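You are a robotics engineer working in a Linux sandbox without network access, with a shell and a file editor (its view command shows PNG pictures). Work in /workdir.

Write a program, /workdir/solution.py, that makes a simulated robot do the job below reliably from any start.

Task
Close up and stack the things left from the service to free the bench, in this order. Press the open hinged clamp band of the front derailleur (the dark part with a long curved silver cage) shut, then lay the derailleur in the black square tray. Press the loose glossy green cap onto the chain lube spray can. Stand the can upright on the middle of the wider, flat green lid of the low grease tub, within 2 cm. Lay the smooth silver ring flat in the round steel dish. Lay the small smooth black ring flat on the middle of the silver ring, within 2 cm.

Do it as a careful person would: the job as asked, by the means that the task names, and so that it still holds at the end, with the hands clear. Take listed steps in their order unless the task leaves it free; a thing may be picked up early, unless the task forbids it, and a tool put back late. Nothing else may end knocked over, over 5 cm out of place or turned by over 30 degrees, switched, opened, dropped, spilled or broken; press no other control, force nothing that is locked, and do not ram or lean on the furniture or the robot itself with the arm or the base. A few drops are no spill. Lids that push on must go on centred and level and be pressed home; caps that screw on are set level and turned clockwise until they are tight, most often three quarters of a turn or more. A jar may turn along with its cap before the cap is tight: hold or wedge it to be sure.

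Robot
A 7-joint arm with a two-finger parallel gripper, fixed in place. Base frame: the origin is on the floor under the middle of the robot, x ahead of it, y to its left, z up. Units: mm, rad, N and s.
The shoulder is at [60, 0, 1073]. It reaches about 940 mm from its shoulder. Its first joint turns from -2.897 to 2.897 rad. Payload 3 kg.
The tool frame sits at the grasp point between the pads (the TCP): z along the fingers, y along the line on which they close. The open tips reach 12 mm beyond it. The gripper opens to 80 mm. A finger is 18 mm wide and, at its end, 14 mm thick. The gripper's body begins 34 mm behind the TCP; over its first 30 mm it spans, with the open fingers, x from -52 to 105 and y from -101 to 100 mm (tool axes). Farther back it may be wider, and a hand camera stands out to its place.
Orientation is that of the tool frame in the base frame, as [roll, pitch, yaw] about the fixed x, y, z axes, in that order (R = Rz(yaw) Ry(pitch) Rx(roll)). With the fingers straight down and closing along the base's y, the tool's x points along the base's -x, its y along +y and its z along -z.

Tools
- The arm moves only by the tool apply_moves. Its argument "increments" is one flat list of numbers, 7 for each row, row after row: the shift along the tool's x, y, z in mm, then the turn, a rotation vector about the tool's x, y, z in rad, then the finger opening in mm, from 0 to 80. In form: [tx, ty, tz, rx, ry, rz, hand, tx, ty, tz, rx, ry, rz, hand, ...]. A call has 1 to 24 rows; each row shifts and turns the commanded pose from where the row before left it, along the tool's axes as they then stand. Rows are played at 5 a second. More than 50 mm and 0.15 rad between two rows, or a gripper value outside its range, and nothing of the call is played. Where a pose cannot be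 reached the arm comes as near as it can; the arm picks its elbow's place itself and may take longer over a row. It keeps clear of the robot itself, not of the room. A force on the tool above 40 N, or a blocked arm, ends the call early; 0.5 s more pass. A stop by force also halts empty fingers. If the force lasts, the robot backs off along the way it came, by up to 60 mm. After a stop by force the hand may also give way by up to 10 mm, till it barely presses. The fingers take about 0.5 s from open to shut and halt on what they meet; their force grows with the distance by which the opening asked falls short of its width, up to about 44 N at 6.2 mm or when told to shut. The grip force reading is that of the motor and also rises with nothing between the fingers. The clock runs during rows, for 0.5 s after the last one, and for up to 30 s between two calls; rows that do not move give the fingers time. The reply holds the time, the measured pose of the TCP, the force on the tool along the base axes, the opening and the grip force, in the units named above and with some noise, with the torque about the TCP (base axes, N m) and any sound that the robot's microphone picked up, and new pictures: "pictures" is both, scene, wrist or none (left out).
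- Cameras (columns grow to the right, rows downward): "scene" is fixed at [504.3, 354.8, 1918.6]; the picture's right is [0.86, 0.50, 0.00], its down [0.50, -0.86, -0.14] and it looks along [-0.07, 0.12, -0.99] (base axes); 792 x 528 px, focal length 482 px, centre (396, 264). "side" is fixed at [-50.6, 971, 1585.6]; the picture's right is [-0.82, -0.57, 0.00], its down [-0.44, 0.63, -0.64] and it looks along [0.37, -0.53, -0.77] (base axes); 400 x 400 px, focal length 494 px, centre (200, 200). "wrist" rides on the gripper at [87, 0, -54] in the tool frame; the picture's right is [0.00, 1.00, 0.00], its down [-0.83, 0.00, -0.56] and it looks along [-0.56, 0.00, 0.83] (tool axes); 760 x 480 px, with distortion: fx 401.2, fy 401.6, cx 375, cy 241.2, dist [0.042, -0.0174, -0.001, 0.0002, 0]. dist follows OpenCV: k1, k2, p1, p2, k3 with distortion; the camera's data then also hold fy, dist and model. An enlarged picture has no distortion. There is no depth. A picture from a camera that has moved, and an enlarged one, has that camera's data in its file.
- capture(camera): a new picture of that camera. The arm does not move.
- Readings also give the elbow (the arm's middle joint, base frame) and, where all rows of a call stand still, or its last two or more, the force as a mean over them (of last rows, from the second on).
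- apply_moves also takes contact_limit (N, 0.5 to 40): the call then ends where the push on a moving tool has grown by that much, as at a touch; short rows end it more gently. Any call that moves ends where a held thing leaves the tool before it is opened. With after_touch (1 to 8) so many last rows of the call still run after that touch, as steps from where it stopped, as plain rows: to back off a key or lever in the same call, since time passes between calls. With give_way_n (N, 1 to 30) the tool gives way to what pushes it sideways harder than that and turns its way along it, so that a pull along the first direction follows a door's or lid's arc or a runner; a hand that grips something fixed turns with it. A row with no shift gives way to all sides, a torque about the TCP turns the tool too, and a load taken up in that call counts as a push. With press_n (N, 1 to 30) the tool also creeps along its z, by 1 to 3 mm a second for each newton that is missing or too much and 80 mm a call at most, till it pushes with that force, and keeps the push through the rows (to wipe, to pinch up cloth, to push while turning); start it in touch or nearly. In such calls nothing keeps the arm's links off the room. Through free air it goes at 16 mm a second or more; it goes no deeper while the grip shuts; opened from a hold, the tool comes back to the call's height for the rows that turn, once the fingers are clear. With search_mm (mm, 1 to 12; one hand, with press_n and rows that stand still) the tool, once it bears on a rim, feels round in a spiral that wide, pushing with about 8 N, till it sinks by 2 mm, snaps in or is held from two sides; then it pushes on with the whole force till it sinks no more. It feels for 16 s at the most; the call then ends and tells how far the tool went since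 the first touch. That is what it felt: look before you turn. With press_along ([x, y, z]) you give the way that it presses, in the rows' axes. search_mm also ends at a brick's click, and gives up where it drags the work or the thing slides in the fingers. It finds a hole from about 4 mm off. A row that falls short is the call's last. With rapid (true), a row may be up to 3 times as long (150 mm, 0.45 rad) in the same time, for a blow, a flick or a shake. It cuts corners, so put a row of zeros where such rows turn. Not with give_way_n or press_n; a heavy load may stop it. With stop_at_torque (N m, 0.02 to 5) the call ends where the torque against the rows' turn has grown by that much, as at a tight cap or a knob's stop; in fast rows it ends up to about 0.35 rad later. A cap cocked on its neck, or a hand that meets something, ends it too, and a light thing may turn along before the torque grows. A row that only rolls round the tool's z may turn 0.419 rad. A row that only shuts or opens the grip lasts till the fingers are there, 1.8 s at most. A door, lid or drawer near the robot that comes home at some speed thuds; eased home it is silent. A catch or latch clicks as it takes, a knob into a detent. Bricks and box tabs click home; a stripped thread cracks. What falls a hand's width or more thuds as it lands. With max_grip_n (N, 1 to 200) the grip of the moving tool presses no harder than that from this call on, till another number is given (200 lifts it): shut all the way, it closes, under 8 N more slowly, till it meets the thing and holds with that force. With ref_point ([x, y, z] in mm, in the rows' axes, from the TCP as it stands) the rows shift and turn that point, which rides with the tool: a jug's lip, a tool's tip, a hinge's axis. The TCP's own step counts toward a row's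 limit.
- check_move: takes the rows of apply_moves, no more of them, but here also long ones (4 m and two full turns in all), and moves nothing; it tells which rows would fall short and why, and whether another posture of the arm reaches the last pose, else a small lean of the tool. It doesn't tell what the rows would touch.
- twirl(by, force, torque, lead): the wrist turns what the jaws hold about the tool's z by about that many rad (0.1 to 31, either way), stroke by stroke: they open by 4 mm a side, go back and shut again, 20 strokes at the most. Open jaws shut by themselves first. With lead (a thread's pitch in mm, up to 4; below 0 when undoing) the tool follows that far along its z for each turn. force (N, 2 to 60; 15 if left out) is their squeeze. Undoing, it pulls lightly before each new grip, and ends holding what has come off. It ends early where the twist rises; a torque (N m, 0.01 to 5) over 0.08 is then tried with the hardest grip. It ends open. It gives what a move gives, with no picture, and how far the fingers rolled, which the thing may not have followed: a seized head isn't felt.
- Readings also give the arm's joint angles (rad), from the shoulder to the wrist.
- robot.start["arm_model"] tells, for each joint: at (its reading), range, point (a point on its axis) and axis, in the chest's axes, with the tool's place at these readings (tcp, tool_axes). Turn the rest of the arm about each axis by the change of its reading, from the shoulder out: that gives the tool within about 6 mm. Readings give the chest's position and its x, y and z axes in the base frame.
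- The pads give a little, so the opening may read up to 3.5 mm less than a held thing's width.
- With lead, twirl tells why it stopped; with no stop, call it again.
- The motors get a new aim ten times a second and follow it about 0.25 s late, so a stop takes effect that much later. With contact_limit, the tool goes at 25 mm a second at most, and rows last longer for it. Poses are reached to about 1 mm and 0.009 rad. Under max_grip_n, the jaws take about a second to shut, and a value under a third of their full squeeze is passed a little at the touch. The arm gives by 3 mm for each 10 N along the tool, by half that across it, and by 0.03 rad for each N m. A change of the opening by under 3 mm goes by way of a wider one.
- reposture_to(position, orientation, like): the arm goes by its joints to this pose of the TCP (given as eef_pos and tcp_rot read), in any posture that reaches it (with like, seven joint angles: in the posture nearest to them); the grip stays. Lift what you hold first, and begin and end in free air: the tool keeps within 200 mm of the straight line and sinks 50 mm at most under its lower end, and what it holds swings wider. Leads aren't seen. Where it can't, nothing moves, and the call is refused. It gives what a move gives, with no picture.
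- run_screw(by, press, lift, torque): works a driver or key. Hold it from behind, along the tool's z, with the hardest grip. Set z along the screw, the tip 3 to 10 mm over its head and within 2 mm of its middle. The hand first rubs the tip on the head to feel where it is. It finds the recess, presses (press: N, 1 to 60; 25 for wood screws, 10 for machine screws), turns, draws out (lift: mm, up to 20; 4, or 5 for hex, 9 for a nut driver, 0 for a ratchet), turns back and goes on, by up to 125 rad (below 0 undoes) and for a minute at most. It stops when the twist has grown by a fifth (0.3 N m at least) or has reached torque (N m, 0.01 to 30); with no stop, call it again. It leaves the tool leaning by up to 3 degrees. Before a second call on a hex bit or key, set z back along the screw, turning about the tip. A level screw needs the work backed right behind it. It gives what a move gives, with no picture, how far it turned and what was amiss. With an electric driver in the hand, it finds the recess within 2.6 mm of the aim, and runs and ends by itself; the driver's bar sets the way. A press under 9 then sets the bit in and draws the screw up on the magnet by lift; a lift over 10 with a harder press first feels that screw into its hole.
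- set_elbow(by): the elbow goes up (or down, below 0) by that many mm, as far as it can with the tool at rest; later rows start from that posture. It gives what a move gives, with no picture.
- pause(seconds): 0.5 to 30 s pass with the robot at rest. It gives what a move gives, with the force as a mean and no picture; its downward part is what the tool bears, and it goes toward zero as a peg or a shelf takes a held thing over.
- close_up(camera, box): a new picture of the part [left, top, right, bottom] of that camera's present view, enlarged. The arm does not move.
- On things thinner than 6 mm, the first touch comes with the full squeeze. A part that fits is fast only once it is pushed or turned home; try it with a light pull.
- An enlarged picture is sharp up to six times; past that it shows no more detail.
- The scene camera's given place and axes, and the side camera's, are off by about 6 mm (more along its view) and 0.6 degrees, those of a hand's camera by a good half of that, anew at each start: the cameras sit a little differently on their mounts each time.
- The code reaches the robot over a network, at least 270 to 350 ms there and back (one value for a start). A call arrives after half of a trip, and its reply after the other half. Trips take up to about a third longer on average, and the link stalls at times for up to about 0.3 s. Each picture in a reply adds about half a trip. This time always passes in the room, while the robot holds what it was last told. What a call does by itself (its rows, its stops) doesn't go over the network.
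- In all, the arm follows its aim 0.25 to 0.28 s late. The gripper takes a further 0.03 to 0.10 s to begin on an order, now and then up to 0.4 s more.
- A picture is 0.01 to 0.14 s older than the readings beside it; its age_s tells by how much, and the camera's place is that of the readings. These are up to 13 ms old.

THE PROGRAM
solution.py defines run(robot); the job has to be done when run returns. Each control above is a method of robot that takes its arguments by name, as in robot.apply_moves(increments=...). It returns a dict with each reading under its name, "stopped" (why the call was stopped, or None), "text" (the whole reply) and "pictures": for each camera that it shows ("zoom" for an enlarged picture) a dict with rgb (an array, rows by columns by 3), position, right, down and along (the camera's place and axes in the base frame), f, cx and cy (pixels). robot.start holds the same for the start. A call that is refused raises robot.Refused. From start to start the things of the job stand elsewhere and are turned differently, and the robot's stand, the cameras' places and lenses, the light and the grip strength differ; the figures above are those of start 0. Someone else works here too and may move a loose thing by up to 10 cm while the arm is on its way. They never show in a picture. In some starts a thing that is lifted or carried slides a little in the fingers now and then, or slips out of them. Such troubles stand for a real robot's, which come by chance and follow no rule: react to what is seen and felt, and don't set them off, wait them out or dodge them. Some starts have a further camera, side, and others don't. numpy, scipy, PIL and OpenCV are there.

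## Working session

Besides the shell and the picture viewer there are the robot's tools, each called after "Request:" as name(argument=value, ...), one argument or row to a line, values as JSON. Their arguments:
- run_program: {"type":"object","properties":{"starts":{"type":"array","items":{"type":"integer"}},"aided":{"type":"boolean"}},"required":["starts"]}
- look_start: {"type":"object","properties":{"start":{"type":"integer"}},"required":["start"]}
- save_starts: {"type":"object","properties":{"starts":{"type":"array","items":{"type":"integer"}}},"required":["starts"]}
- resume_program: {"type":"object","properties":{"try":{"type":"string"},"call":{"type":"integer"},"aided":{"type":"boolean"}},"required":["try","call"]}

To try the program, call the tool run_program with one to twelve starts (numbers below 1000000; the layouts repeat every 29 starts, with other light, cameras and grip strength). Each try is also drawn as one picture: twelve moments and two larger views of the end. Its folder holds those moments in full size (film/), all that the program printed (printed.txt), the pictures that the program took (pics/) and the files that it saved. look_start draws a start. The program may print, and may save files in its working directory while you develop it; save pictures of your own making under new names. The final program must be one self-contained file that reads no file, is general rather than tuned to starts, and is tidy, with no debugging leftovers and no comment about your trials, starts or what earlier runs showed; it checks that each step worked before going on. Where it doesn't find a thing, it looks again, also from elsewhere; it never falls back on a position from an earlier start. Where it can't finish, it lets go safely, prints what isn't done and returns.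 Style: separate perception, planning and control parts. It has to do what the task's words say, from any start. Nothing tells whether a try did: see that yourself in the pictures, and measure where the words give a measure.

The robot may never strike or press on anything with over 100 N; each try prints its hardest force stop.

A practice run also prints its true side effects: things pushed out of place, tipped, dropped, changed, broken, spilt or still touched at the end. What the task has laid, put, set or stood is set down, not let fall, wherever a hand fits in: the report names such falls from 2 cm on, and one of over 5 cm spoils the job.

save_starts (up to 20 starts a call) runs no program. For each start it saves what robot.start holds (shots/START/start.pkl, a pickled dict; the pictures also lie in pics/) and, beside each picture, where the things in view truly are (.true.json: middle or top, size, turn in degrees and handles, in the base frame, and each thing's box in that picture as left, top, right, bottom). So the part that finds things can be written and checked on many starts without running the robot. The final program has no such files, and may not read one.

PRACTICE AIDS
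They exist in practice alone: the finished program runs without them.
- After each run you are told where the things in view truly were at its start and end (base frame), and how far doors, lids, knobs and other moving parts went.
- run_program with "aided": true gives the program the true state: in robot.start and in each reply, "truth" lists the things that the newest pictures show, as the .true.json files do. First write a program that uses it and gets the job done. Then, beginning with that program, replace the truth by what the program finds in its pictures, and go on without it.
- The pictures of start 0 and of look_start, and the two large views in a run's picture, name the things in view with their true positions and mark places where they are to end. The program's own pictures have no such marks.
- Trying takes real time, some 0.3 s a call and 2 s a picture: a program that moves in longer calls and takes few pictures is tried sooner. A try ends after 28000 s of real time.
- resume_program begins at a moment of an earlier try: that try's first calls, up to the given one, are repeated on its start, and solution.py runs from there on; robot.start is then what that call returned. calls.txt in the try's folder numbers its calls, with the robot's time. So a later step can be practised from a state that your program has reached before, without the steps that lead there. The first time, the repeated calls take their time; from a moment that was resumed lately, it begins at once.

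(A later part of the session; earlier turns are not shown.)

```bash
cd /workdir && sed -n 431,830p src/p1_perception.py
```

```text
def fit_shape(views, shape, pose, moves=None, reaches=FROM_NEAR, reluctance=0.03):
    """Move the shape onto the pictures' edges, on its support unless other moves are given.

    moves has a row (shift, turn) in the base frame for each way in which the shape may move.
    """
    if moves is None:
        moves = ANY_MOVE[[0, 1] if isinstance(shape, Turned) and abs(pose.axis[2]) > 0.9 else [0, 1, 5]]
    for reach in reaches:
        matches = [m for m in (edge_matches(view, shape, pose, reach) for view in views) if m]
        if not matches:
            break
        middle = pose.world([0, 0, shape.height / 2])

        def moved(x):
            change = x @ moves
            return pose.turned(change[3:] / 40, middle).shifted(change[:3])

        def misfit(x):
            trial = moved(x)
            terms = [((view.project(trial.world(points)) - pixels) * normals).sum(1)
                     for view, points, pixels, normals in matches]
            return np.concatenate(terms + [reluctance * x])

        pose = moved(least_squares(misfit, np.zeros(len(moves)), loss="cauchy", f_scale=reach / 4, max_nfev=25).x)
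    return pose


class Sighting:
    """Where a shape was seen: its score in the search, its edges' match and the share in view."""

    def __init__(self, views, shape, pose, score=0.6, slack=0.5):
        self.pose, self.score, self.middle = pose, score, pose.world(UP * shape.height / 2)
        self.match, self.share = np.mean([shape_support(view, shape, pose, slack) for view in views], axis=0)


def refitted(view, shape, sighting):
    """A fit may catch on the wrong one of two close edges; try it from all around as well."""
    for offset in circle(4.5, 0, 8) if sighting.match < 0.88 else ():
        trial = Sighting([view], shape, fit_shape([view], shape, sighting.pose.shifted(offset)))
        if trial.match > sighting.match + 0.03 and trial.share > 0.9 * sighting.share:
            sighting = trial
    return sighting


def direction_field(view, corner, cells, step):
    """Edges of the picture laid flat, as complex numbers at twice their normal's angle."""
    tone, usable = view.from_above(corner, cells, step)
    along_y, along_x = tone_slopes(tone, 0.9)
    doubled = ((along_x + 1j * along_y) ** 2).sum(2)
    usable = cv2.erode(usable.astype(np.uint8), np.ones((5, 5)))
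    return (doubled / (np.abs(doubled) + 0.035 ** 2) * usable).astype(np.complex64)


def stencil(points, tangents, cells, step):
    """The conjugate spectrum of level edges, by which a direction field's is multiplied to look for them."""
    cell, along = np.round(points / step).astype(int), tangents[:, 0] + 1j * tangents[:, 1]
    field = np.zeros(cells, np.complex64)
    np.add.at(field, (cell[:, 0] % cells[0], cell[:, 1] % cells[1]), -np.exp(2j * np.angle(along)) / len(along))
    return np.conj(fft.fft2(field))


def search_upright(view, shape, low, high, base, count=4, any_looks=False):
    """The likeliest upright poses of the shape on a support at height base, within a box."""
    step = max(shape.step, 0.75 * float(view.mm_per_pixel(np.append((low + high) / 2, base))))
    pad = shape.radius + 4 * step
    corner = np.array([low[0] - pad, low[1] - pad, base])
    cells = [fft.next_fast_len(int((high[k] - low[k] + 2 * pad) / step)) for k in (0, 1)]
    fields = {z: fft.fft2(direction_field(view, corner + UP * z, cells, step)) for z in {m[0] for m in shape.marks}}
    total = sum(weight for _, _, weight in shape.marks)
    best, best_turn = np.full(cells, -1.0, np.float32), np.zeros(cells, np.float32)
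    for turn in shape.turns:
        R = about_z(turn)
        score = fft.ifft2(sum(weight / total * fields[z] * stencil(points @ R.T, tangents @ R.T, cells, step)
                              for z, (points, tangents), weight in shape.marks)).real
        best_turn[score > best] = turn
        best = np.maximum(best, score)
    edge = int(pad / step)
    inner = np.zeros(cells, bool)
    inner[edge:-edge, edge:-edge] = True
    peaks = np.argwhere(inner & (best > 0.2) & (best == ndimage.maximum_filter(best, int(14 / step))))
    found = []
    for i, j in sorted(peaks, key=lambda cell: -best[cell[0], cell[1]])[:30]:
        pose = Pose(corner + [i * step, j * step, 0], about_z(best_turn[i, j]))
        sighting = Sighting([view], shape, fit_shape([view], shape, pose), float(best[i, j]))
        if any_looks or shape.looks_right(view, sighting.pose):
            found.append(sighting)
            if len(found) == count:
                break
    return sorted(found, key=lambda s: -s.match - s.score)


def green_patches(view, middle, reach):
    """Points, level with the middle, at which the picture shows green patches as wide as the cap or less."""
    corner, cells = middle - [reach, reach, 0], int(2 * reach / 3)
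    tone, usable = view.from_above(corner, (cells, cells), 3.0)
    green = ndimage.binary_fill_holes(is_green(np.exp(tone) - 14) & usable)
    depth = cv2.GaussianBlur(3 * ndimage.distance_transform_edt(green), (0, 0), 1.5)
    peaks = np.argwhere((depth > 12) & (depth < 40) & (depth == ndimage.maximum_filter(depth, 15)))
    return corner + level(3 * peaks, 0)


def tilted(pose, about, tilts, spacing=0.4):
    """The pose tipped about a point by each of the tilts, towards all sides."""
    return [pose.turned(tilt * heading(bearing), about)
            for tilt in tilts for bearing in BEARINGS[::max(1, round(4 * spacing / max(tilt, 0.01)))]]


def shows_ring(view, shape, pose):
    """Whether a ring's bore would show, without which any bar passes for it, and its shade is right."""
    body = circle((RING_BORE + shape.radius) / 2, shape.height / 2, 30)
    shade = np.median(brightness(view, pose, body)) / np.percentile(brightness(view, Pose(pose.p), disc(90, 0)), 70)
    return abs(unit(pose.local(view.pose.p))[2]) > 0.3 and (shade > 0.45 if shape is SILVER_RING else shade < 0.6)


def search_tilted(view, shape, centre, half):
    """For each tilt of a ring, its score and pose where it best fits the picture, within a level square."""
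    step, eye = max(1.4 * shape.step, 0.75 * float(view.mm_per_pixel(centre))), view.pose.p
    edge, inner = int(2 * shape.radius / step), int(half / step) + 1
    cells, found = [fft.next_fast_len(2 * (edge + inner))] * 2, []
    field = fft.fft2(direction_field(view, centre - (edge + inner) * step * np.array([1, 1, 0]), cells, step))
    for pose in tilted(Pose(centre - UP * shape.height / 2), centre, np.arange(0, 1.6, 0.22), 0.22):
        points, tangents = shape.edges(pose.local(eye))
        rays = pose.world([points, points + 0.3 * tangents]) - eye
        flat, ahead = eye - centre + rays * (centre[2] - eye[2]) / rays[..., 2:]
        score = fft.ifft2(field * stencil(flat, ahead - flat, cells, step)).real[edge:, edge:][:2 * inner, :2 * inner]
        cell = np.array(np.unravel_index(score.argmax(), score.shape))
        found.append((score.max(), pose.shifted(np.append(cell - inner, 0) * step)))
    return [hit for hit in found if shows_ring(view, shape, hit[1])]


def ring_starts(view, shape, low, high, height):
    """Groups of poses from which to fit a tilted ring, one group for each of the likeliest places in a box."""
    counts = np.ceil((high - low) / (0.4 * (view.pose.p[2] - height)))
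    tiles = level(low + (lattice(*map(np.arange, counts)) + 0.5) * (high - low) / counts, height)
    found = [hit for centre in tiles for hit in search_tilted(view, shape, centre, np.max((high - low) / counts) / 2)]
    groups = []
    for _, pose in sorted(found, key=lambda hit: -hit[0]):
        group = next((group for group in groups if flat_distance(group[0].p, pose.p) < shape.radius), None)
        if group is None:
            groups.append([pose])
        else:
            group.append(pose)
    return [group[:8] for group in groups[:6]]


def best_fits(views, shape, starts, moves, count):
    """Sightings fitted from the likeliest starts, the best first; that one is also tried slid along its axis."""
    reaches = [reach for reach in FROM_AFAR if reach < shape.radius / 3]
    starts = sorted(starts, key=lambda start: -Sighting(views, shape, start, slack=reaches[0] / 3).match)
    found = [Sighting(views, shape, fit_shape(views, shape, start, moves, reaches)) for start in starts[:count]]
    best, steps = max(found, key=lambda s: s.match).pose, shape.height // 25
    found += [Sighting(views, shape, fit_shape(views, shape, best @ Pose(UP * 6 * k), moves))
              for k in np.arange(-steps, steps + 1)]
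    return sorted(found, key=lambda s: -s.match - 0.2 * s.share)


def right_way_round(views, pose, likely_axis):
    """The cap's outline hardly tells its ends apart, but the open one is dark and has a crisp lip."""
    turned_over = pose @ Pose(UP * CAP.height, rot([0.0, math.pi, 0.0]))
    ways = [fit_shape(views, CAP, way, ANY_MOVE) for way in (pose, turned_over)]
    lip, tangents = trace(circle(31.7, 0, 72), 1.0)
    for view in sorted(views, key=lambda view: abs(abs(unit(pose.local(view.pose.p))[2]) - 0.6)):
        open_near, shut_near = sorted(ways, key=lambda way: way.local(view.pose.p)[2])
        sight = unit(open_near.local(view.pose.p) - UP * CAP.height / 2)
        near = lip[:, :2] @ unit(sight[:2]) > 10
        crispness, share = support(view, open_near.world(lip[near]), tangents[near] @ open_near.R.T, 0.6)
        if share > 0.7 and 0.2 < -sight[2] < 0.93:
            end, wall = (np.median(brightness(view, open_near, p)) for p in (-0.8 * lip[near], lip[near] + UP * 12))
            return open_near if crispness > 0.79 and end < 0.9 * wall else shut_near
    return max(ways, key=lambda way: way.axis @ likely_axis)


def band_opening(view, pose):
    """The angle by which the derailleur's band stands open in the picture."""
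    angles = np.radians(np.arange(0, 111, 5))
    edges = [band_edges(angle) for angle in angles]
    return angles[np.argmax([support(view, pose.world(p), t @ pose.R.T)[0] for p, t in edges])]


def held_pose(view, shape, expected, tool):
    """Where a held thing is: between the pads it can only slide and turn about their line."""
    x, y, z = tool.R.T
    moves = np.array([[*x, 0, 0, 0], [*y, 0, 0, 0], [*z, 0, 0, 0], [0, 0, 0, *y]])
    best = Sighting([view], shape, fit_shape([view], shape, expected, moves[1:2]))
    for count, reaches in (3, FROM_NEAR), (3, FROM_AFAR), (4, FROM_AFAR):
        trial = Sighting([view], shape, fit_shape([view], shape, expected, moves[:count], reaches, 0.3))
        if trial.match > best.match + 0.1 and trial.share > 0.8 * best.share and trial.pose.gap(expected)[0] < 18:
            best = trial
    return best.pose


def clutter(view, centre, half):
    """Points of a level square at which the picture shows the edges of things."""
    corner = centre - [half, half, 0]
    tone, usable = view.from_above(corner, (int(half * 2), int(half * 2)), 1.0)
    strength = np.hypot(*tone_slopes(tone, 1.0)).mean(2) * cv2.erode(usable.astype(np.uint8), np.ones((7, 7)))
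    if not strength.any():
        return np.zeros((0, 3))
    busy = strength > 3 * np.percentile(strength[strength > 0], 40) + 0.025
    cells = np.argwhere(cv2.blur(busy.astype(np.float32), (3, 3))[::3, ::3] > 0.3) * 3
    return level(cells, 0) + corner


# ---------------------------------------------------------------------------- calibration


def peak_offset(scores):
    """The place of the highest score, between cells, and how firm it is in each direction."""
    i, j = np.unravel_index(scores.argmax(), scores.shape)
    if scores[i, j] < 0.7 or min(i, j) == 0 or max(i, j) == len(scores) - 1:
        return None
    q = scores[i - 1:i + 2, j - 1:j + 2]
    cross = (q[2, 2] + q[0, 0] - q[0, 2] - q[2, 0]) / 4
    bend = -np.array([[q[2, 1] + q[0, 1] - 2 * q[1, 1], cross], [cross, q[1, 2] + q[1, 0] - 2 * q[1, 1]]])
    firmness, directions = np.linalg.eigh(bend)
    if firmness[0] < 1e-4:
        return None
    fraction = np.linalg.solve(bend, [q[2, 1] - q[0, 1], q[1, 2] - q[1, 0]]) / 2
    if np.abs(fraction).max() > 1.5:
        return None
    return np.array([i, j]) - len(scores) // 2 + fraction, (directions * np.sqrt(firmness / firmness[1])).T


def grain_ties(views, centre, reach, half=220, patch=16):
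    """Pairs of rays from two pictures that meet the same spot of the bench's grain."""
    corner, flats, ties = centre - [half, half, 0], [], []
    for view in views:
        tone, usable = view.from_above(corner, (2 * half, 2 * half), 1.0)
        grey = tone.mean(2)
        dark = ndimage.maximum_filter(grey < np.percentile(grey, 80) - 0.7, 9)
        grain = cv2.GaussianBlur(grey, (0, 0), 0.8) - cv2.GaussianBlur(grey, (0, 0), 4)
        flats.append((view, grain, ndimage.minimum_filter(usable & ~dark, 2 * patch)))
    spots = lattice(*[np.arange(patch + reach, 2 * half - patch - reach, 20)] * 2).astype(int)
    for k, (first, grain, plain) in enumerate(flats):
        for second, other, also_plain in flats[k + 1:]:
            for i, j in spots[(plain & also_plain)[spots[:, 0], spots[:, 1]]]:
                wide = patch + reach
                peak = peak_offset(cv2.matchTemplate(other[i - wide:i + wide, j - wide:j + wide],
                                                     grain[i - patch:i + patch, j - patch:j + patch],
                                                     cv2.TM_CCOEFF_NORMED))
                if peak:
                    spot = corner + [i, j, 0]
                    rays = first.pose.local(spot), second.pose.local(spot + [*peak[0], 0])
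                    ties.append(([first.given.p, second.given.p], [first.given.R, second.given.R], rays, peak[1]))
    return [np.array(column) for column in zip(*ties)]


def calibrate(views, centre):
    """The hand camera's mount correction and the bench's height, or None if they stay unsure."""
    x = np.append(np.zeros(6), centre[2])
    for reach in (28, 5):
        for view in views:
            view.pose = view.given @ Pose(x[:3], rot(x[3:6] / 300))
        ties = grain_ties(views, np.append(centre[:2], x[6]), reach)
        if not ties or len(ties[0]) < 40:
            return None
        places, axes, rays, firmness = ties

        def misfit(y):
            eyes = places + axes @ y[:3]
            lines = np.einsum("nkij,nkj->nki", axes, rays @ rot(y[3:6] / 300).T)
            spots = (eyes + lines * (y[6] - eyes[..., 2:]) / lines[..., 2:])[..., :2]
            return np.append(np.einsum("nij,nj->ni", firmness, spots[:, 0] - spots[:, 1]), 0.02 * y[:6])

        for scale in (3.0, 1.0, 0.3):
            x = least_squares(misfit, x, loss="cauchy", f_scale=scale).x
    if np.median(np.abs(misfit(x))) > 0.3:
        return None
    return Pose(x[:3], rot(x[3:6] / 300)), x[6]


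# ---------------------------------------------------------------------------- the bench

# For each thing that may carry another: the height and the radius of the face on which it does.
CARRIERS = {TRAY: (TRAY_FLOOR, 85), DISH: (DISH_FLOOR, 60), TUB: (TUB.height, 32),
            SILVER_RING: (SILVER_RING.height, 14)}
MAY_REST_ON = {DERAILLEUR: [TRAY], CAP: [DISH, TUB], CAPPED_CAN: [TUB], SILVER_RING: [DISH],
               BLACK_RING: [DISH, SILVER_RING]}
# The match that tells a thing from what looks like it; a little less confirms it where it was before.
SURE_MATCH = {DERAILLEUR: 0.64, TRAY: 0.64, CAN: 0.64, CAP: 0.7, CAPPED_CAN: 0.68, TUB: 0.75, DISH: 0.75,
              SILVER_RING: 0.72, BLACK_RING: 0.86}
SURE_FROM_TWO_SIDES = {DERAILLEUR: 0.6, CAP: 0.74, CAPPED_CAN: 0.7, SILVER_RING: 0.67, BLACK_RING: 0.82}


class Bench:
    """What is known of the bench: its height, and where each thing was seen first (its home) and last.

    Things that were dropped or have gone from their place are upset: they may lie in any way.
    """

    def __init__(self):
        self.height = 760.0  # A usual workbench, until calibration has measured this one.
        self.poses, self.homes, self.upset = {}, {}, set()

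    def set_height(self, height):
        self.poses = {shape: pose.raised(height - self.height) for shape, pose in self.poses.items()}
        self.height = height

    def supports(self, shape):
        """The top, middle and radius of each known thing on which this shape may rest."""
        return [(self.poses[c].p[2] + CARRIERS[c][0], self.poses[c].p, CARRIERS[c][1])
                for c in MAY_REST_ON.get(shape, []) if c in self.poses]

    def rest_height(self, shape, point):
        return max([self.height] + [top for top, middle, radius in self.supports(shape)
                                    if flat_distance(point, middle) < radius])

    def upright(self, shape, pose):
        """The thing standing on what is under this pose."""
        standing = Pose(pose.p, None if isinstance(shape, Turned) else about_z(pose.yaw))
        return standing.at_height(self.rest_height(shape, pose.p))

    def stands(self, shape):
        pose = self.poses[shape]
        return abs(pose.p[2] - self.rest_height(shape, pose.p)) < 1 and pose.tilt < 0.01

    def heights(self, shape, pose=None):
        """The heights of the thing's lowest and highest points."""
        z = (pose or self.poses[shape]).world(shape.hull)[:, 2]
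        return z.min(), z.max()

    def screened(self, view, shape):
        """The picture in which to look for the shape: the dish may hide a ring, and the black one the silver one."""
        if shape in RINGS:
            view = copy.copy(view)
            view.dish = self.poses.get(DISH)
        if shape is SILVER_RING and BLACK_RING in self.poses and BLACK_RING not in self.upset:
            view = view.without(self.poses[BLACK_RING].world(BLACK_RING.hull), 1)
        return view

    def standing(self, view, shape, low, high):
        """Sightings of the shape within a box, upright on the bench or on what may carry it."""
        found = search_upright(view, shape, low, high, self.height)
        for top, middle, radius in self.supports(shape):
            if np.all(middle[:2] + radius > low) and np.all(middle[:2] - radius < high):
                found += search_upright(view, shape, middle[:2] - radius, middle[:2] + radius, top, 2)
        return [s for s in found if abs(self.rest_height(shape, s.pose.p) - s.pose.p[2]) < 1]

    def askew(self, view, shape, low, high):
        """Sightings of the shape within a box at any tilt; one picture leaves their height a guess."""
        if shape in (CAP, CAPPED_CAN):
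            points = green_patches(view, np.append((low + high) / 2, self.height + 35), np.max(high - low) / 2 + 90)
            if shape is CAP and CAN in self.poses:
                points = np.vstack([points, green_patches(view, self.poses[CAN].p + UP * (CAP_SEAT + 25), 70)])
            tilts = (0.0, 0.4, 0.8, 1.2, 1.57) if shape is CAP else (1.2, 1.57, 1.9)
            groups = [tilted(Pose(point + UP * (CAP.height / 2 - shape.height)), point, tilts) for point in points]
        elif shape in RINGS:
            groups = ring_starts(view, shape, low, high, self.height + 22)
        else:
            groups = [tilted(s.pose, s.middle, (0.0, 0.25, 0.5, 0.8))
                      for s in search_upright(view, shape, low, high, self.height + 15, any_looks=True)]
        found = [s for starts in groups for s in best_fits([view], shape, starts, ANY_MOVE[[0, 1, 3, 4, 5]], 5)[:2]]
        return [s for s in found if shape not in RINGS or shows_ring(view, shape, s.pose)]

    def leads(self, view, shape, middle, reach):
        """Likely places of the shape in a picture, the likeliest first."""
        corners = view.on_plane(lattice([0, view.width], [0, view.height]), self.height)[:, :2]
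        low, high = np.maximum(corners.min(0), middle[:2] - reach), np.minimum(corners.max(0), middle[:2] + reach)
        if np.any(high - low < 50):
            return []
        view = self.screened(view, shape)
        found = self.standing(view, shape, low, high)
        found += self.askew(view, shape, low, high) if shape in self.upset else []
        return sorted((s for s in found if s.share > 0.5 and s.match + s.score > 1.1), key=lambda s: -s.match - s.score)

    def recognise(self, view, shape, around, reach):
        """Look for the shape near a point of a close picture, upright or as it lay before, and note where it is."""
        view, needed = self.screened(view, shape), SURE_MATCH[shape]
        found = [s for s in self.standing(view, shape, around[:2] - reach, around[:2] + reach) if s.share > 0.5]
        if shape in self.poses:
            again = Sighting([view], shape, fit_shape([view], shape, self.poses[shape]))
            if not self.stands(shape) or again.share > 0.12 and all(again.match > s.match - 0.03 for s in found):
                found, needed = [again], needed - 0.08 * (shape in self.homes)
        best = found and refitted(view, shape, max(found, key=lambda s: s.match))
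        return self.note(shape, best.pose) if best and best.match > needed else None

    def locate(self, views, shape, guesses):
        """Note the pose of an upset thing that fits pictures from two sides, given each picture's guesses."""
        views = [self.screened(view, shape) for view in views]
        starts = [s.pose.shifted(unit(view.pose.p - s.middle) * nearer)
                  for view, sightings in zip(views, guesses) for s in sightings for nearer in range(-24, 61, 4)]
        best = best_fits(views, shape, starts, ANY_MOVE, 8)[0]
        pose, aloft = best.pose, self.heights(shape, best.pose)[0] - self.height
        if best.match < SURE_FROM_TWO_SIDES[shape] or best.share < 0.6 or not -4 < aloft < CAN.height:
            return None
        if shape is CAP:
            pose = right_way_round(views, pose, self.poses.get(CAP, Pose()).axis)
        if isinstance(shape, Turned):
            pose = Pose(pose.p, tipped(pose.bearing, pose.tilt))
        standing = fit_shape(views, shape, self.upright(shape, pose))
        stands = pose.tilt < 0.15 and Sighting(views, shape, standing).match > best.match - 0.04
        return self.note(shape, standing if stands else pose)

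    def note(self, shape, pose):
        self.poses[shape] = pose
        self.homes.setdefault(shape, pose)
        self.upset.discard(shape)
        return pose
```

```bash
cd /workdir && cat src/p2_planning.py
```

```text
# ======================================================================================
# Planning: what the arm reaches, what the hand clears, and how things are held and placed
# ======================================================================================

FINGER_TIP, FINGER_WIDTH, PAD_MIDDLE, PALM, END_GRIP, TIP_GAP = 12.0, 18.0, 4.5, 34.0, 12.0, 2.4
CLUTTER_HEIGHT, TRAVEL_HEIGHT, REACH = 45.0, 265.0, 950.0


def tool_axes(bearing, lean=0.0):
    """Fingers down, the camera's side towards the bearing; lean tips the fingers that way."""
    return about_z(bearing) @ rot([0.0, -lean, 0.0]) @ np.diag([1.0, -1.0, -1.0])


class ArmModel:
    """The arm's joints: which tool poses it reaches with its elbow up, and the ways between them."""

    def __init__(self, start):
        model, chest = start["arm_model"], np.array(start["chest position"])
        self.angles, self.limits = np.array(model["at"]), np.array(model["range"])
        self.points, self.axes = np.array(model["point"]) + chest, [unit(a) for a in model["axis"]]
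        self.tool = Pose(np.array(model["tcp"]) + chest, np.array(model["tool_axes"]).T)
        self.shoulder, self.middle_roll = self.points[0], self.limits[6].mean()

    def forward(self, angles):
        """The tool's pose, and a point on and the direction of each joint's axis."""
        moved, points, axes = Pose(), [], []
        for point, axis, change in zip(self.points, self.axes, angles - self.angles):
            points.append(moved.world(point))
            axes.append(moved.R @ axis)
            turn = rot(axis * change)
            moved = moved @ Pose(point - turn @ point, turn)
        return moved @ self.tool, np.array(points), np.array(axes)

    def solve(self, pose):
        """Joint angles for a tool pose with the upper arm unturned, or None."""
        _, azimuth, _, _, _, roll = self.split(pose)
        angles = np.array([azimuth, 0.5, 0.0, 1.7, 0.0, 0.8, roll])
        low, high = self.limits[:, 0] + 0.08, self.limits[:, 1] - 0.08
        low[3], low[5] = 0.6, 0.12
        for _ in range(25):
            tool, points, axes = self.forward(angles)
            error = np.append((pose.p - tool.p) / 300, cv2.Rodrigues(pose.R @ tool.R.T)[0])
            if np.linalg.norm(error) < 2e-3:
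                return angles
            jacobian = np.vstack([np.cross(axes, tool.p - points).T / 300, axes.T]) * [1, 1, 0, 1, 1, 1, 1]
            step = jacobian.T @ np.linalg.solve(jacobian @ jacobian.T + 1e-3 * np.eye(6), error)
            angles = np.clip(angles + step * min(1.0, 0.5 / np.abs(step).max()), low, high)
        return None

    def strain(self, pose):
        """A cost that grows as the pose takes the joints near their ends; infinite beyond them."""
        q = self.solve(pose)
        if q is None:
            return math.inf
        excess = [1.5 * (abs(q[6] - self.middle_roll) - 1.9), 5 * (1.1 - q[3]), 3 * (0.5 - q[5]), abs(q[4]) - 0.8]
        return float(np.sum(np.maximum(excess, 0) ** 2))

    def split(self, pose):
        """A tool pose as radius, azimuth, height, two angles of lean and the wrist's roll."""
        x, y, _ = pose.p - self.shoulder
        azimuth = math.atan2(y, x)
        R = about_z(-azimuth) @ pose.R
        lean = swing(-UP, R[:, 2])
        roll = wrap(math.pi - Pose(R=rot(-lean) @ R).yaw - self.middle_roll) + self.middle_roll
        return np.array([math.hypot(x, y), azimuth, pose.p[2], *lean[:2], roll])

    def join(self, parts):
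        radius, azimuth, z, lean_x, lean_y, roll = parts
        R = about_z(azimuth) @ rot([lean_x, lean_y, 0.0]) @ tool_axes(math.pi - roll)
        return Pose(self.shoulder + radius * heading(azimuth), R).at_height(z)

    def between(self, start, end, shares):
        a, b = self.split(start), self.split(end)
        return [self.join(a + (b - a) * share) for share in shares]

    def leg(self, start, end, pace):
        """Poses from start to end, at most pace apart, that ease in and out."""
        marks = self.between(start, end, np.linspace(0, 1, 7))
        shift, turn = 6 * np.max([a.gap(b) for a, b in zip(marks, marks[1:])], axis=0)
        count = max(1, math.ceil(math.pi / 2 * max(shift / pace, turn / 0.14)))
        return self.between(start, end, (1 - np.cos(np.arange(1, count + 1) * math.pi / count)) / 2)

    def leaned_out(self, pose, angle):
        """The pose with the fingers tipped away from the shoulder, which adds to the reach."""
        return pose.turned(angle * heading(self.split(pose)[1] - math.pi / 2), pose.p)


# A way to hold a thing: the TCP in the thing's frame, the width between the pads, and their opening before and after.
Grip = namedtuple("Grip", "cost tcp width opening")


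class Hold:
    """A thing in the hand: its shape, the grip, its pose in the tool's frame, and where it was taken."""

    def __init__(self, shape, grip, pose=None, origin=None):
        self.shape, self.grip, self.origin = shape, grip, origin
        self.pose = pose or grip.tcp.inverse()

    def tool_for(self, thing):
        return thing @ self.pose.inverse()

    def swung(self, angle):
        """The hold after a fallen thing has turned towards upright by the angle between the pads."""
        return Hold(self.shape, self.grip, self.pose.turned(-angle * self.pose.R[:, 1], UP * PAD_MIDDLE), self.origin)


TIPS, FINGERS, BODY = slice(2), slice(8), slice(8, None)


def hand_boxes(opening):
    """The hand as boxes (low corner, high corner) in the tool's frame, from the finger tips to the wrist."""
    half = opening / 2
    slices = [(14.5, -7, 11), (19, -15, -7), (24, -25, -15), (29, -36, -25)]
    fingers = [np.sort([(-10, side * half, low), (10, side * (half + thick), high)], axis=0)
               for thick, low, high in slices for side in (-1, 1)]
    body = [((-33, -102, -105), (33, 102, -PALM)), ((-54, -40, -105), (0, 40, -PALM - 4)),
            ((0, -50, -95), (106, 50, -PALM)), ((-55, -55, -215), (55, 55, -105)), ((-95, -95, -330), (95, 95, -165))]
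    return np.array(fingers + body, float)


def box_distances(boxes, points):
    """The distance from each box to each point."""
    beyond = np.maximum(np.maximum(boxes[:, :1] - points, points - boxes[:, 1:]), 0)
    return np.linalg.norm(beyond, axis=2)


def lowest_corner(tool, boxes):
    return tool.p[2] + (boxes * tool.R[2]).min(1).sum(1).min()


def across(shape, cost, tcp, play=15.0):
    return Grip(cost, tcp, 2 * shape.radius, min(80.0, 2 * shape.radius + play))


def round_grips(shape, leans, deepest=23.0, cost=0.0):
    """Ways to hold an upright round thing from above."""
    grips = []
    for lean in leans:
        sine, cosine = abs(math.sin(lean)), math.cos(lean)
        depth = min(deepest, (PALM - 4 - 32 * sine) / cosine)
        height = max(shape.height - depth, FINGER_TIP * cosine + 9 * sine + TIP_GAP)
        grips.append(across(shape, cost + 4 * abs(lean), Pose(UP * height, tool_axes(0, lean))))
    return grips


def ring_grips(shape):
    """A ring is held across; where there is no room for that, by its wall, with one finger inside."""
    inside = math.sqrt(RING_BORE ** 2 - FINGER_WIDTH ** 2 / 4)
    width = shape.radius - inside
    walls = [Grip(4.0, Pose([0, side * (inside + width / 2), FINGER_TIP + TIP_GAP], tool_axes(0)), width, width + 9)
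             for side in (-1, 1)]
    return round_grips(shape, [0, 0.15]) + walls


def fallen_grips(shape, pose, heights, depths=(PAD_MIDDLE, 8.0)):
    """Ways to hold a fallen round thing across its wall at these heights, the first preferred.

    The fingers point more or less down and reach past its axis by more or less; the palm stays clear of it.
    """
    grips, play = [], 8.0 if shape in RINGS else 15.0
    for height, depth, lean in itertools.product(heights, depths, np.arange(-4, 5) * 0.22):
        for R in tool_axes(0, pose.tilt + lean), tool_axes(math.pi, -pose.tilt - lean):
            tcp = Pose(UP * height - depth * R[:, 2], R)
            if box_distances(hand_boxes(0)[BODY], tcp.local(shape.skin)).min() > 2.5:
                cost = 0.7 * heights.index(height) + 0.2 * (depth - PAD_MIDDLE) + abs(lean)
                grips.append(across(shape, cost, tcp, play))
    return grips


CLAMP_SIDES = [tool_axes(math.pi / 2), tool_axes(-math.pi / 2)]
LEANS = [0, 0.15, 0.3, 0.42, 0.54, 0.66]
LEANS_BESIDE_CAN = [-0.42, -0.3, -0.15, 0.78, 0.9]
GRIPS = {DERAILLEUR: [Grip(0.0, Pose([HINGE[0], -14, 24], R), BAND_WIDTH, BAND_WIDTH + 10) for R in CLAMP_SIDES],
         CAP: round_grips(CAP, LEANS) + round_grips(CAP, LEANS_BESIDE_CAN, 7.0, 3.0),
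         CAPPED_CAN: round_grips(CAPPED_CAN, LEANS),
         SILVER_RING: ring_grips(SILVER_RING), BLACK_RING: ring_grips(BLACK_RING)}
SAG = {DERAILLEUR: 20.0}  # Its body may swing down about the band's hinge while it is carried.


def band_stroke():
    """TCP points (derailleur's frame) at which the shut fingers swing the band nearly shut.

    The fingers' near edge first pushes the lug over the top; their far edge then bears on the bow.
    """
    lug = [Pose(HINGE, rot([a, 0, 0])).world([0, 39, 4]) + [0, -9, 12.5] for a in np.radians(np.arange(100, 39, -5))]
    bow = [Pose(HINGE, rot([-a, 0, 0])).world([0, 11, 28.5]) + [0, 9, 12.5] for a in np.radians(np.arange(5, 36, 5))]
    return [lug[0] - [0, 7.5, 0.7]] + lug + bow


BAND_PRESSED = BAND_CENTRE + UP * (BAND_RADIUS + 12.8)


class Planner:
    """Chooses tool poses and routes from what is known of the bench."""

    def __init__(self, model, bench):
        self.model, self.bench = model, bench

    def surroundings(self, near, reach, without=()):
        skins = [pose.world(shape.skin) for shape, pose in self.bench.poses.items()
                 if shape not in without and flat_distance(pose.p, near) < reach + shape.radius]
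        return np.vstack(skins + [np.full((1, 3), 1e5)])

    def crowding(self, tool, opening, without, litter=None):
        """A cost for how near the hand comes to the bench and other things, at a pose and on the way down."""
        boxes, points = hand_boxes(opening), self.surroundings(tool.p, 350, without)
        gap = 2 * (lowest_corner(tool, boxes[BODY]) - self.bench.height - 7)
        for rise in (0, 40, 90, 150):
            if gap >= 1:
                gap = min(gap, box_distances(boxes, tool.raised(rise).local(points)).min())
        if gap < 1 or lowest_corner(tool, boxes[FINGERS]) < self.bench.height + 2:
            return math.inf
        cost = 6 * max(0.0, 1 - gap / 35) ** 3 + 2 * max(0.0, 4 - gap)
        if litter is not None and len(litter):
            gaps = box_distances(boxes[TIPS], tool.local(level(litter[:, :2], tool.p[2]))).min(0)
            cost += min(3.0, 0.2 * np.maximum(0, 1 - gaps / 10).sum())
        return cost

    def best(self, options, start, opening, without, litter=None):
        """The cheapest of the options (cost, tool pose, ...), with its whole cost first."""
        roll = self.model.split(start)[5]
        ranked = sorted([(option[0] + 0.15 * abs(self.model.split(option[1])[5] - roll), k)
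                         for k, option in enumerate(options)])
        best = (math.inf,)
        for cost, k in ranked:
            tool = options[k][1]
            for extra in (lambda: self.crowding(tool, opening, without, litter), lambda: self.model.strain(tool),
                          lambda: self.model.strain(tool.at_height(max(tool.p[2], self.bench.height + TRAVEL_HEIGHT)))):
                if cost < best[0]:
                    cost += extra()
            if cost < best[0]:
                best = (cost, *options[k][1:])
        return best

    def leaning(self, tools, costs=None):
        """Options for tool poses that may be tipped a little where the arm is short of reach."""
        return [(cost + 25 * angle, self.model.leaned_out(tool, angle))
                for tool, cost in zip(tools, costs or [0.0] * len(tools)) for angle in (0.0, 0.08, 0.16)]

    def pick(self, shape, grip, start, litter=None):
        """The cost and the tool pose for taking the thing with this grip, best with the pads level."""
        pose, fingers = self.bench.poses[shape], hand_boxes(grip.opening)[FINGERS]
        if isinstance(shape, Turned):
            floor = self.bench.heights(shape)[0] + 2
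            options = [(8 * abs(tool.R[2, 1]), tool) for tool in (pose.spun(turn) @ grip.tcp for turn in BEARINGS)
                       if tool.axis[2] < -0.6 and lowest_corner(tool, fingers) > floor]
        else:
            options = self.leaning([pose @ grip.tcp])
        return self.best(options, start, grip.opening, [shape], litter)

    def centred(self, hold, target, rise, start):
        """The cost and the tool pose for setting a round thing on the target's middle."""
        pose = self.bench.poses[target]
        options = [(0.0, hold.tool_for(Pose(pose.p + UP * rise, about_z(bearing)))) for bearing in BEARINGS]
        return self.best(options, start, hold.grip.opening, [hold.shape, target])

    def in_tray(self, hold, wheels, start):
        """The cost and the tool pose for laying the derailleur on a free part of the tray's floor."""
        tray = self.bench.poses[TRAY]
        fingers = hold.pose.local(lattice([-10, 10], [-32, -14, 14, 32], [0]))
        low = np.vstack([DERAILLEUR.skin[DERAILLEUR.skin[:, 2] < 1], fingers, lattice([0, 12], [-36, -18, 0, 18], [0])])
        high = DERAILLEUR.skin[DERAILLEUR.skin[:, 2] > 30]
        body = hold.pose.local(np.vstack([lattice([-33, 33], [-102, 102], [0]), lattice([106], [-50, 50], [0])]))
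        places = lattice(np.arange(-45, 46, 5), np.arange(-60, 61, 5), [0])
        nearest = cKDTree(np.vstack([wheels[:, :2], [[1e4, 1e4]]]))
        tools, costs = [], []
        for turn in np.radians(np.arange(0, 360, 10)):
            foot, cage, hand = (places[:, None, :2] + (part @ about_z(turn).T)[:, :2] for part in (low, high, body))
            cost = (np.maximum(np.abs(foot) - TRAY_INSIDE + 10, 0).max((1, 2)) * 1.0
                    + np.maximum(9 - nearest.query(foot)[0], 0).sum(1) * 0.3
                    + np.maximum(np.abs(cage) - TRAY_INSIDE - 4, 0).max((1, 2)) * 0.06
                    + np.maximum(np.abs(hand) - TRAY_INSIDE - 35, 0).max((1, 2)) * 0.02
                    + np.linalg.norm(places, axis=1) * 0.01)
            grips = tray.world(places + about_z(turn) @ hold.pose.inverse().p)
            ranges = np.linalg.norm((grips - self.model.shoulder)[:, :2], axis=1)
            for k in {cost.argmin(), (cost + np.maximum(ranges - 765, 0) * 0.1).argmin()}:
                tools.append(hold.tool_for(tray @ Pose(places[k] + UP * TRAY_FLOOR, about_z(turn))))
                costs.append(cost[k])
        return self.best(self.leaning(tools, costs), start, hold.grip.opening, [DERAILLEUR, TRAY])

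    def righted(self, hold, start):
        """The cost and the tool pose for setting a thing down at home, so nearly upright that it tips onto its foot.

        A cap that cannot be turned so far at once is laid on its side.
        """
        shape, options = hold.shape, []
        middle = self.bench.homes[shape].world(UP * shape.height / 2)
        aims = [(0.0, short) for short in ([0.0] if shape is CAPPED_CAN else [0.0, 0.2, 0.35, 0.5])]
        aims += [(math.pi / 2, short) for short in (0.0, 0.2, 0.33) if shape is CAP]
        for (rest, short), bearing in itertools.product(aims, BEARINGS):
            thing = Pose(middle, tipped(bearing, rest + short)) @ Pose(-UP * shape.height / 2)
            tool = hold.tool_for(thing.raised(self.bench.height - self.bench.heights(shape, thing)[0]))
            if tool.axis[2] < -0.6:
                options.append((7 * rest + 15 * short ** 2 + 6 * (1 + tool.axis[2]), tool))
        return self.best(options, start, hold.grip.opening, [shape])

    def aside(self, hold, lying, litter, start):
        """The cost and the tool pose for laying a thing down near where it lay, with its top freer and in reach.

        It is either shifted a little, or swung about its top and drawn along by its foot.
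        """
        shape, options = hold.shape, []
        others = cKDTree(np.vstack([self.surroundings(lying.p, 400, [shape]), litter])[:, :2])
        flat = Pose(lying.p, tipped(lying.bearing, math.pi / 2)).at_height(self.bench.height + shape.radius)
        places = [flat.shifted(shift) for shift in np.vstack([circle(25, 0, 12), circle(50, 0, 12)])]
        places += [flat.turned(UP * turn, flat.world(UP * shape.height)) @ Pose(-UP * draw)
                   for turn in np.linspace(-1.5, 1.5, 9) for draw in (50, 100, 150)]
        for place in places:
            spine = place.world(np.outer(np.linspace(15, shape.height - END_GRIP, 9), UP))
            gaps = others.query(spine[:, :2])[0]
            cost = (np.maximum(shape.radius + 8 - gaps, 0).sum() + max(0.0, shape.radius + 35 - gaps[-1])
                    + max(0.0, flat_distance(spine[-1], self.model.shoulder) - 750) + 0.07 * place.gap(flat)[0])
            options += [(0.3 * cost + 4 * abs(spin), hold.tool_for(place.spun(spin)))
                        for spin in np.linspace(-0.5, 0.5, 5)]
        return self.best(options, start, hold.grip.opening, [shape])

    def back(self, hold, start):
        """The cost and the tool pose for setting a held thing down where it was taken."""
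        turns = BEARINGS if isinstance(hold.shape, Turned) and hold.origin.tilt < 0.1 else [0.0]
        options = [(0.0, hold.tool_for(Pose(hold.origin.p, about_z(turn) @ hold.origin.R))) for turn in turns]
        return self.best(options, start, hold.grip.opening, [hold.shape])

    def lookout(self, goal, rise, hold):
        """The pose for a last look from above the goal; with its camera side raised, the hand looks past its load."""
        back = 130 if hold and goal.R[2, 0] > 0.1 else 0
        return goal.raised(rise).shifted(-back * goal.axis * [1, 1, 0])

    def grip(self, shape, grips, place, start):
        """The grip that serves best both for taking the thing and for the given way of placing it."""
        best, best_cost = None, math.inf
        for grip in sorted(grips, key=lambda option: option.cost):
            cost = grip.cost
            if cost < best_cost:
                cost += self.pick(shape, grip, start)[0]
            if cost < best_cost:
                cost += place(Hold(shape, grip))[0]
            if cost < best_cost:
                best, best_cost = grip, cost
        return best

    def band_press(self, start):
        """The cost and the tool pose at which the stroke on the band begins."""
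        pose = self.bench.poses[DERAILLEUR]
        return self.best(self.leaning([pose @ Pose(band_stroke()[0], R) for R in CLAMP_SIDES]), start, 0, [DERAILLEUR])

    def viewpoint(self, point, camera, sight, axes, higher=0):
        """The tool pose at travel height from which the point lies along sight (camera's frame)."""
        line = axes @ camera.R @ unit(sight)
        pose = Pose(point - axes @ camera.p, axes)
        height = max(self.bench.height + TRAVEL_HEIGHT, point[2] + 170) + higher
        return pose.shifted(line * (height - pose.p[2]) / line[2])

    def view_of(self, point, camera, start, held, side=None):
        """The cost and a tool pose from which the hand camera sees the point, from a side if one is given.

        Held things stay level.
        """
        if held:
            axes = [(0.0, about_z(bearing) @ start.R) for bearing in BEARINGS]
        else:
            axes = [(2 * abs(lean), tool_axes(bearing, lean)) for bearing in BEARINGS for lean in (0, 0.3, -0.25)]
        if side is not None:
            axes = [(cost + 3 * (1 - R[:, 0] @ side), R) for cost, R in axes]
        sight = [0, -0.35 if held else -0.1, 1]
        options = [(cost, self.viewpoint(point, camera, sight, R)) for cost, R in axes]
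        return self.best(options, start, 80, self.bench.poses)

    def calibration_points(self):
        """Points of the bench for the calibration, first those that the hand can go all round."""
        points = [pose.p for pose in self.bench.poses.values()]
        points.sort(key=lambda point: abs(flat_distance(point, self.model.shoulder) - 570))
        return points[:3] + self.sweep()[:2]

    def calibration_views(self, point, camera):
        """Tool poses that show a point of the bench under well different rolls, leans and ranges."""
        back = self.model.split(Pose(point, tool_axes(0)))[1] + math.pi
        poses = []
        for roll, lean, aside, higher in ((-2.6, 0.5, 0.0, 0), (-1.4, 0.0, 0.4, 0), (1.3, 0.25, -0.4, 0),
                                          (0.0, 0.0, -0.3, 130), (0.0, 0.0, 0.1, 0)):
            trials = [self.viewpoint(point, camera, [aside, -0.1, 1], tool_axes(back - roll * share, lean), higher)
                      for share in (1.0, 0.8, 0.6, 0.4)]
            poses += [pose for pose in trials if self.model.strain(pose) < 1][:1]
        return poses

    def sweep(self):
        """Points that together cover the bench within reach, nearest to the known things first."""
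        points = [self.model.shoulder * [1, 1, 0] + radius * heading(azimuth) + UP * self.bench.height
                  for radius in (480, 760) for azimuth in np.arange(-1.5, 1.9, 240 / radius)]
        known = [pose.p for pose in self.bench.poses.values()] or [points[0]]
        return sorted(points, key=lambda point: min(flat_distance(point, other) for other in known))

    def crossing_height(self, start, goal, opening, hold):
        """The least height at which the hand goes across: high when empty, low but clear with a load."""
        height = self.bench.height + TRAVEL_HEIGHT
        if hold is None:
            return height
        way = self.model.between(start, goal, np.linspace(0, 1, 4 + int(flat_distance(start.p, goal.p) / 25)))
        hull, sag = hold.shape.hull, SAG.get(hold.shape, 5.0)
        parts = [(Pose(), hand_boxes(opening)), (hold.pose, np.array([[hull.min(0) - UP * sag, hull.max(0)]]))]
        sunk = max(pose.p[2] - self.bench.heights(hold.shape, pose @ hold.pose)[0] for pose in way) + sag
        height = max(min(height, goal.p[2]), self.bench.height + CLUTTER_HEIGHT + sunk)
        points = self.surroundings(start.p, 2000, [hold.shape])
        while any(box_distances(boxes, (pose.at_height(height) @ frame).local(points)).min() < 9
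                  for pose in way for frame, boxes in parts):
            height += 10
        return height
```

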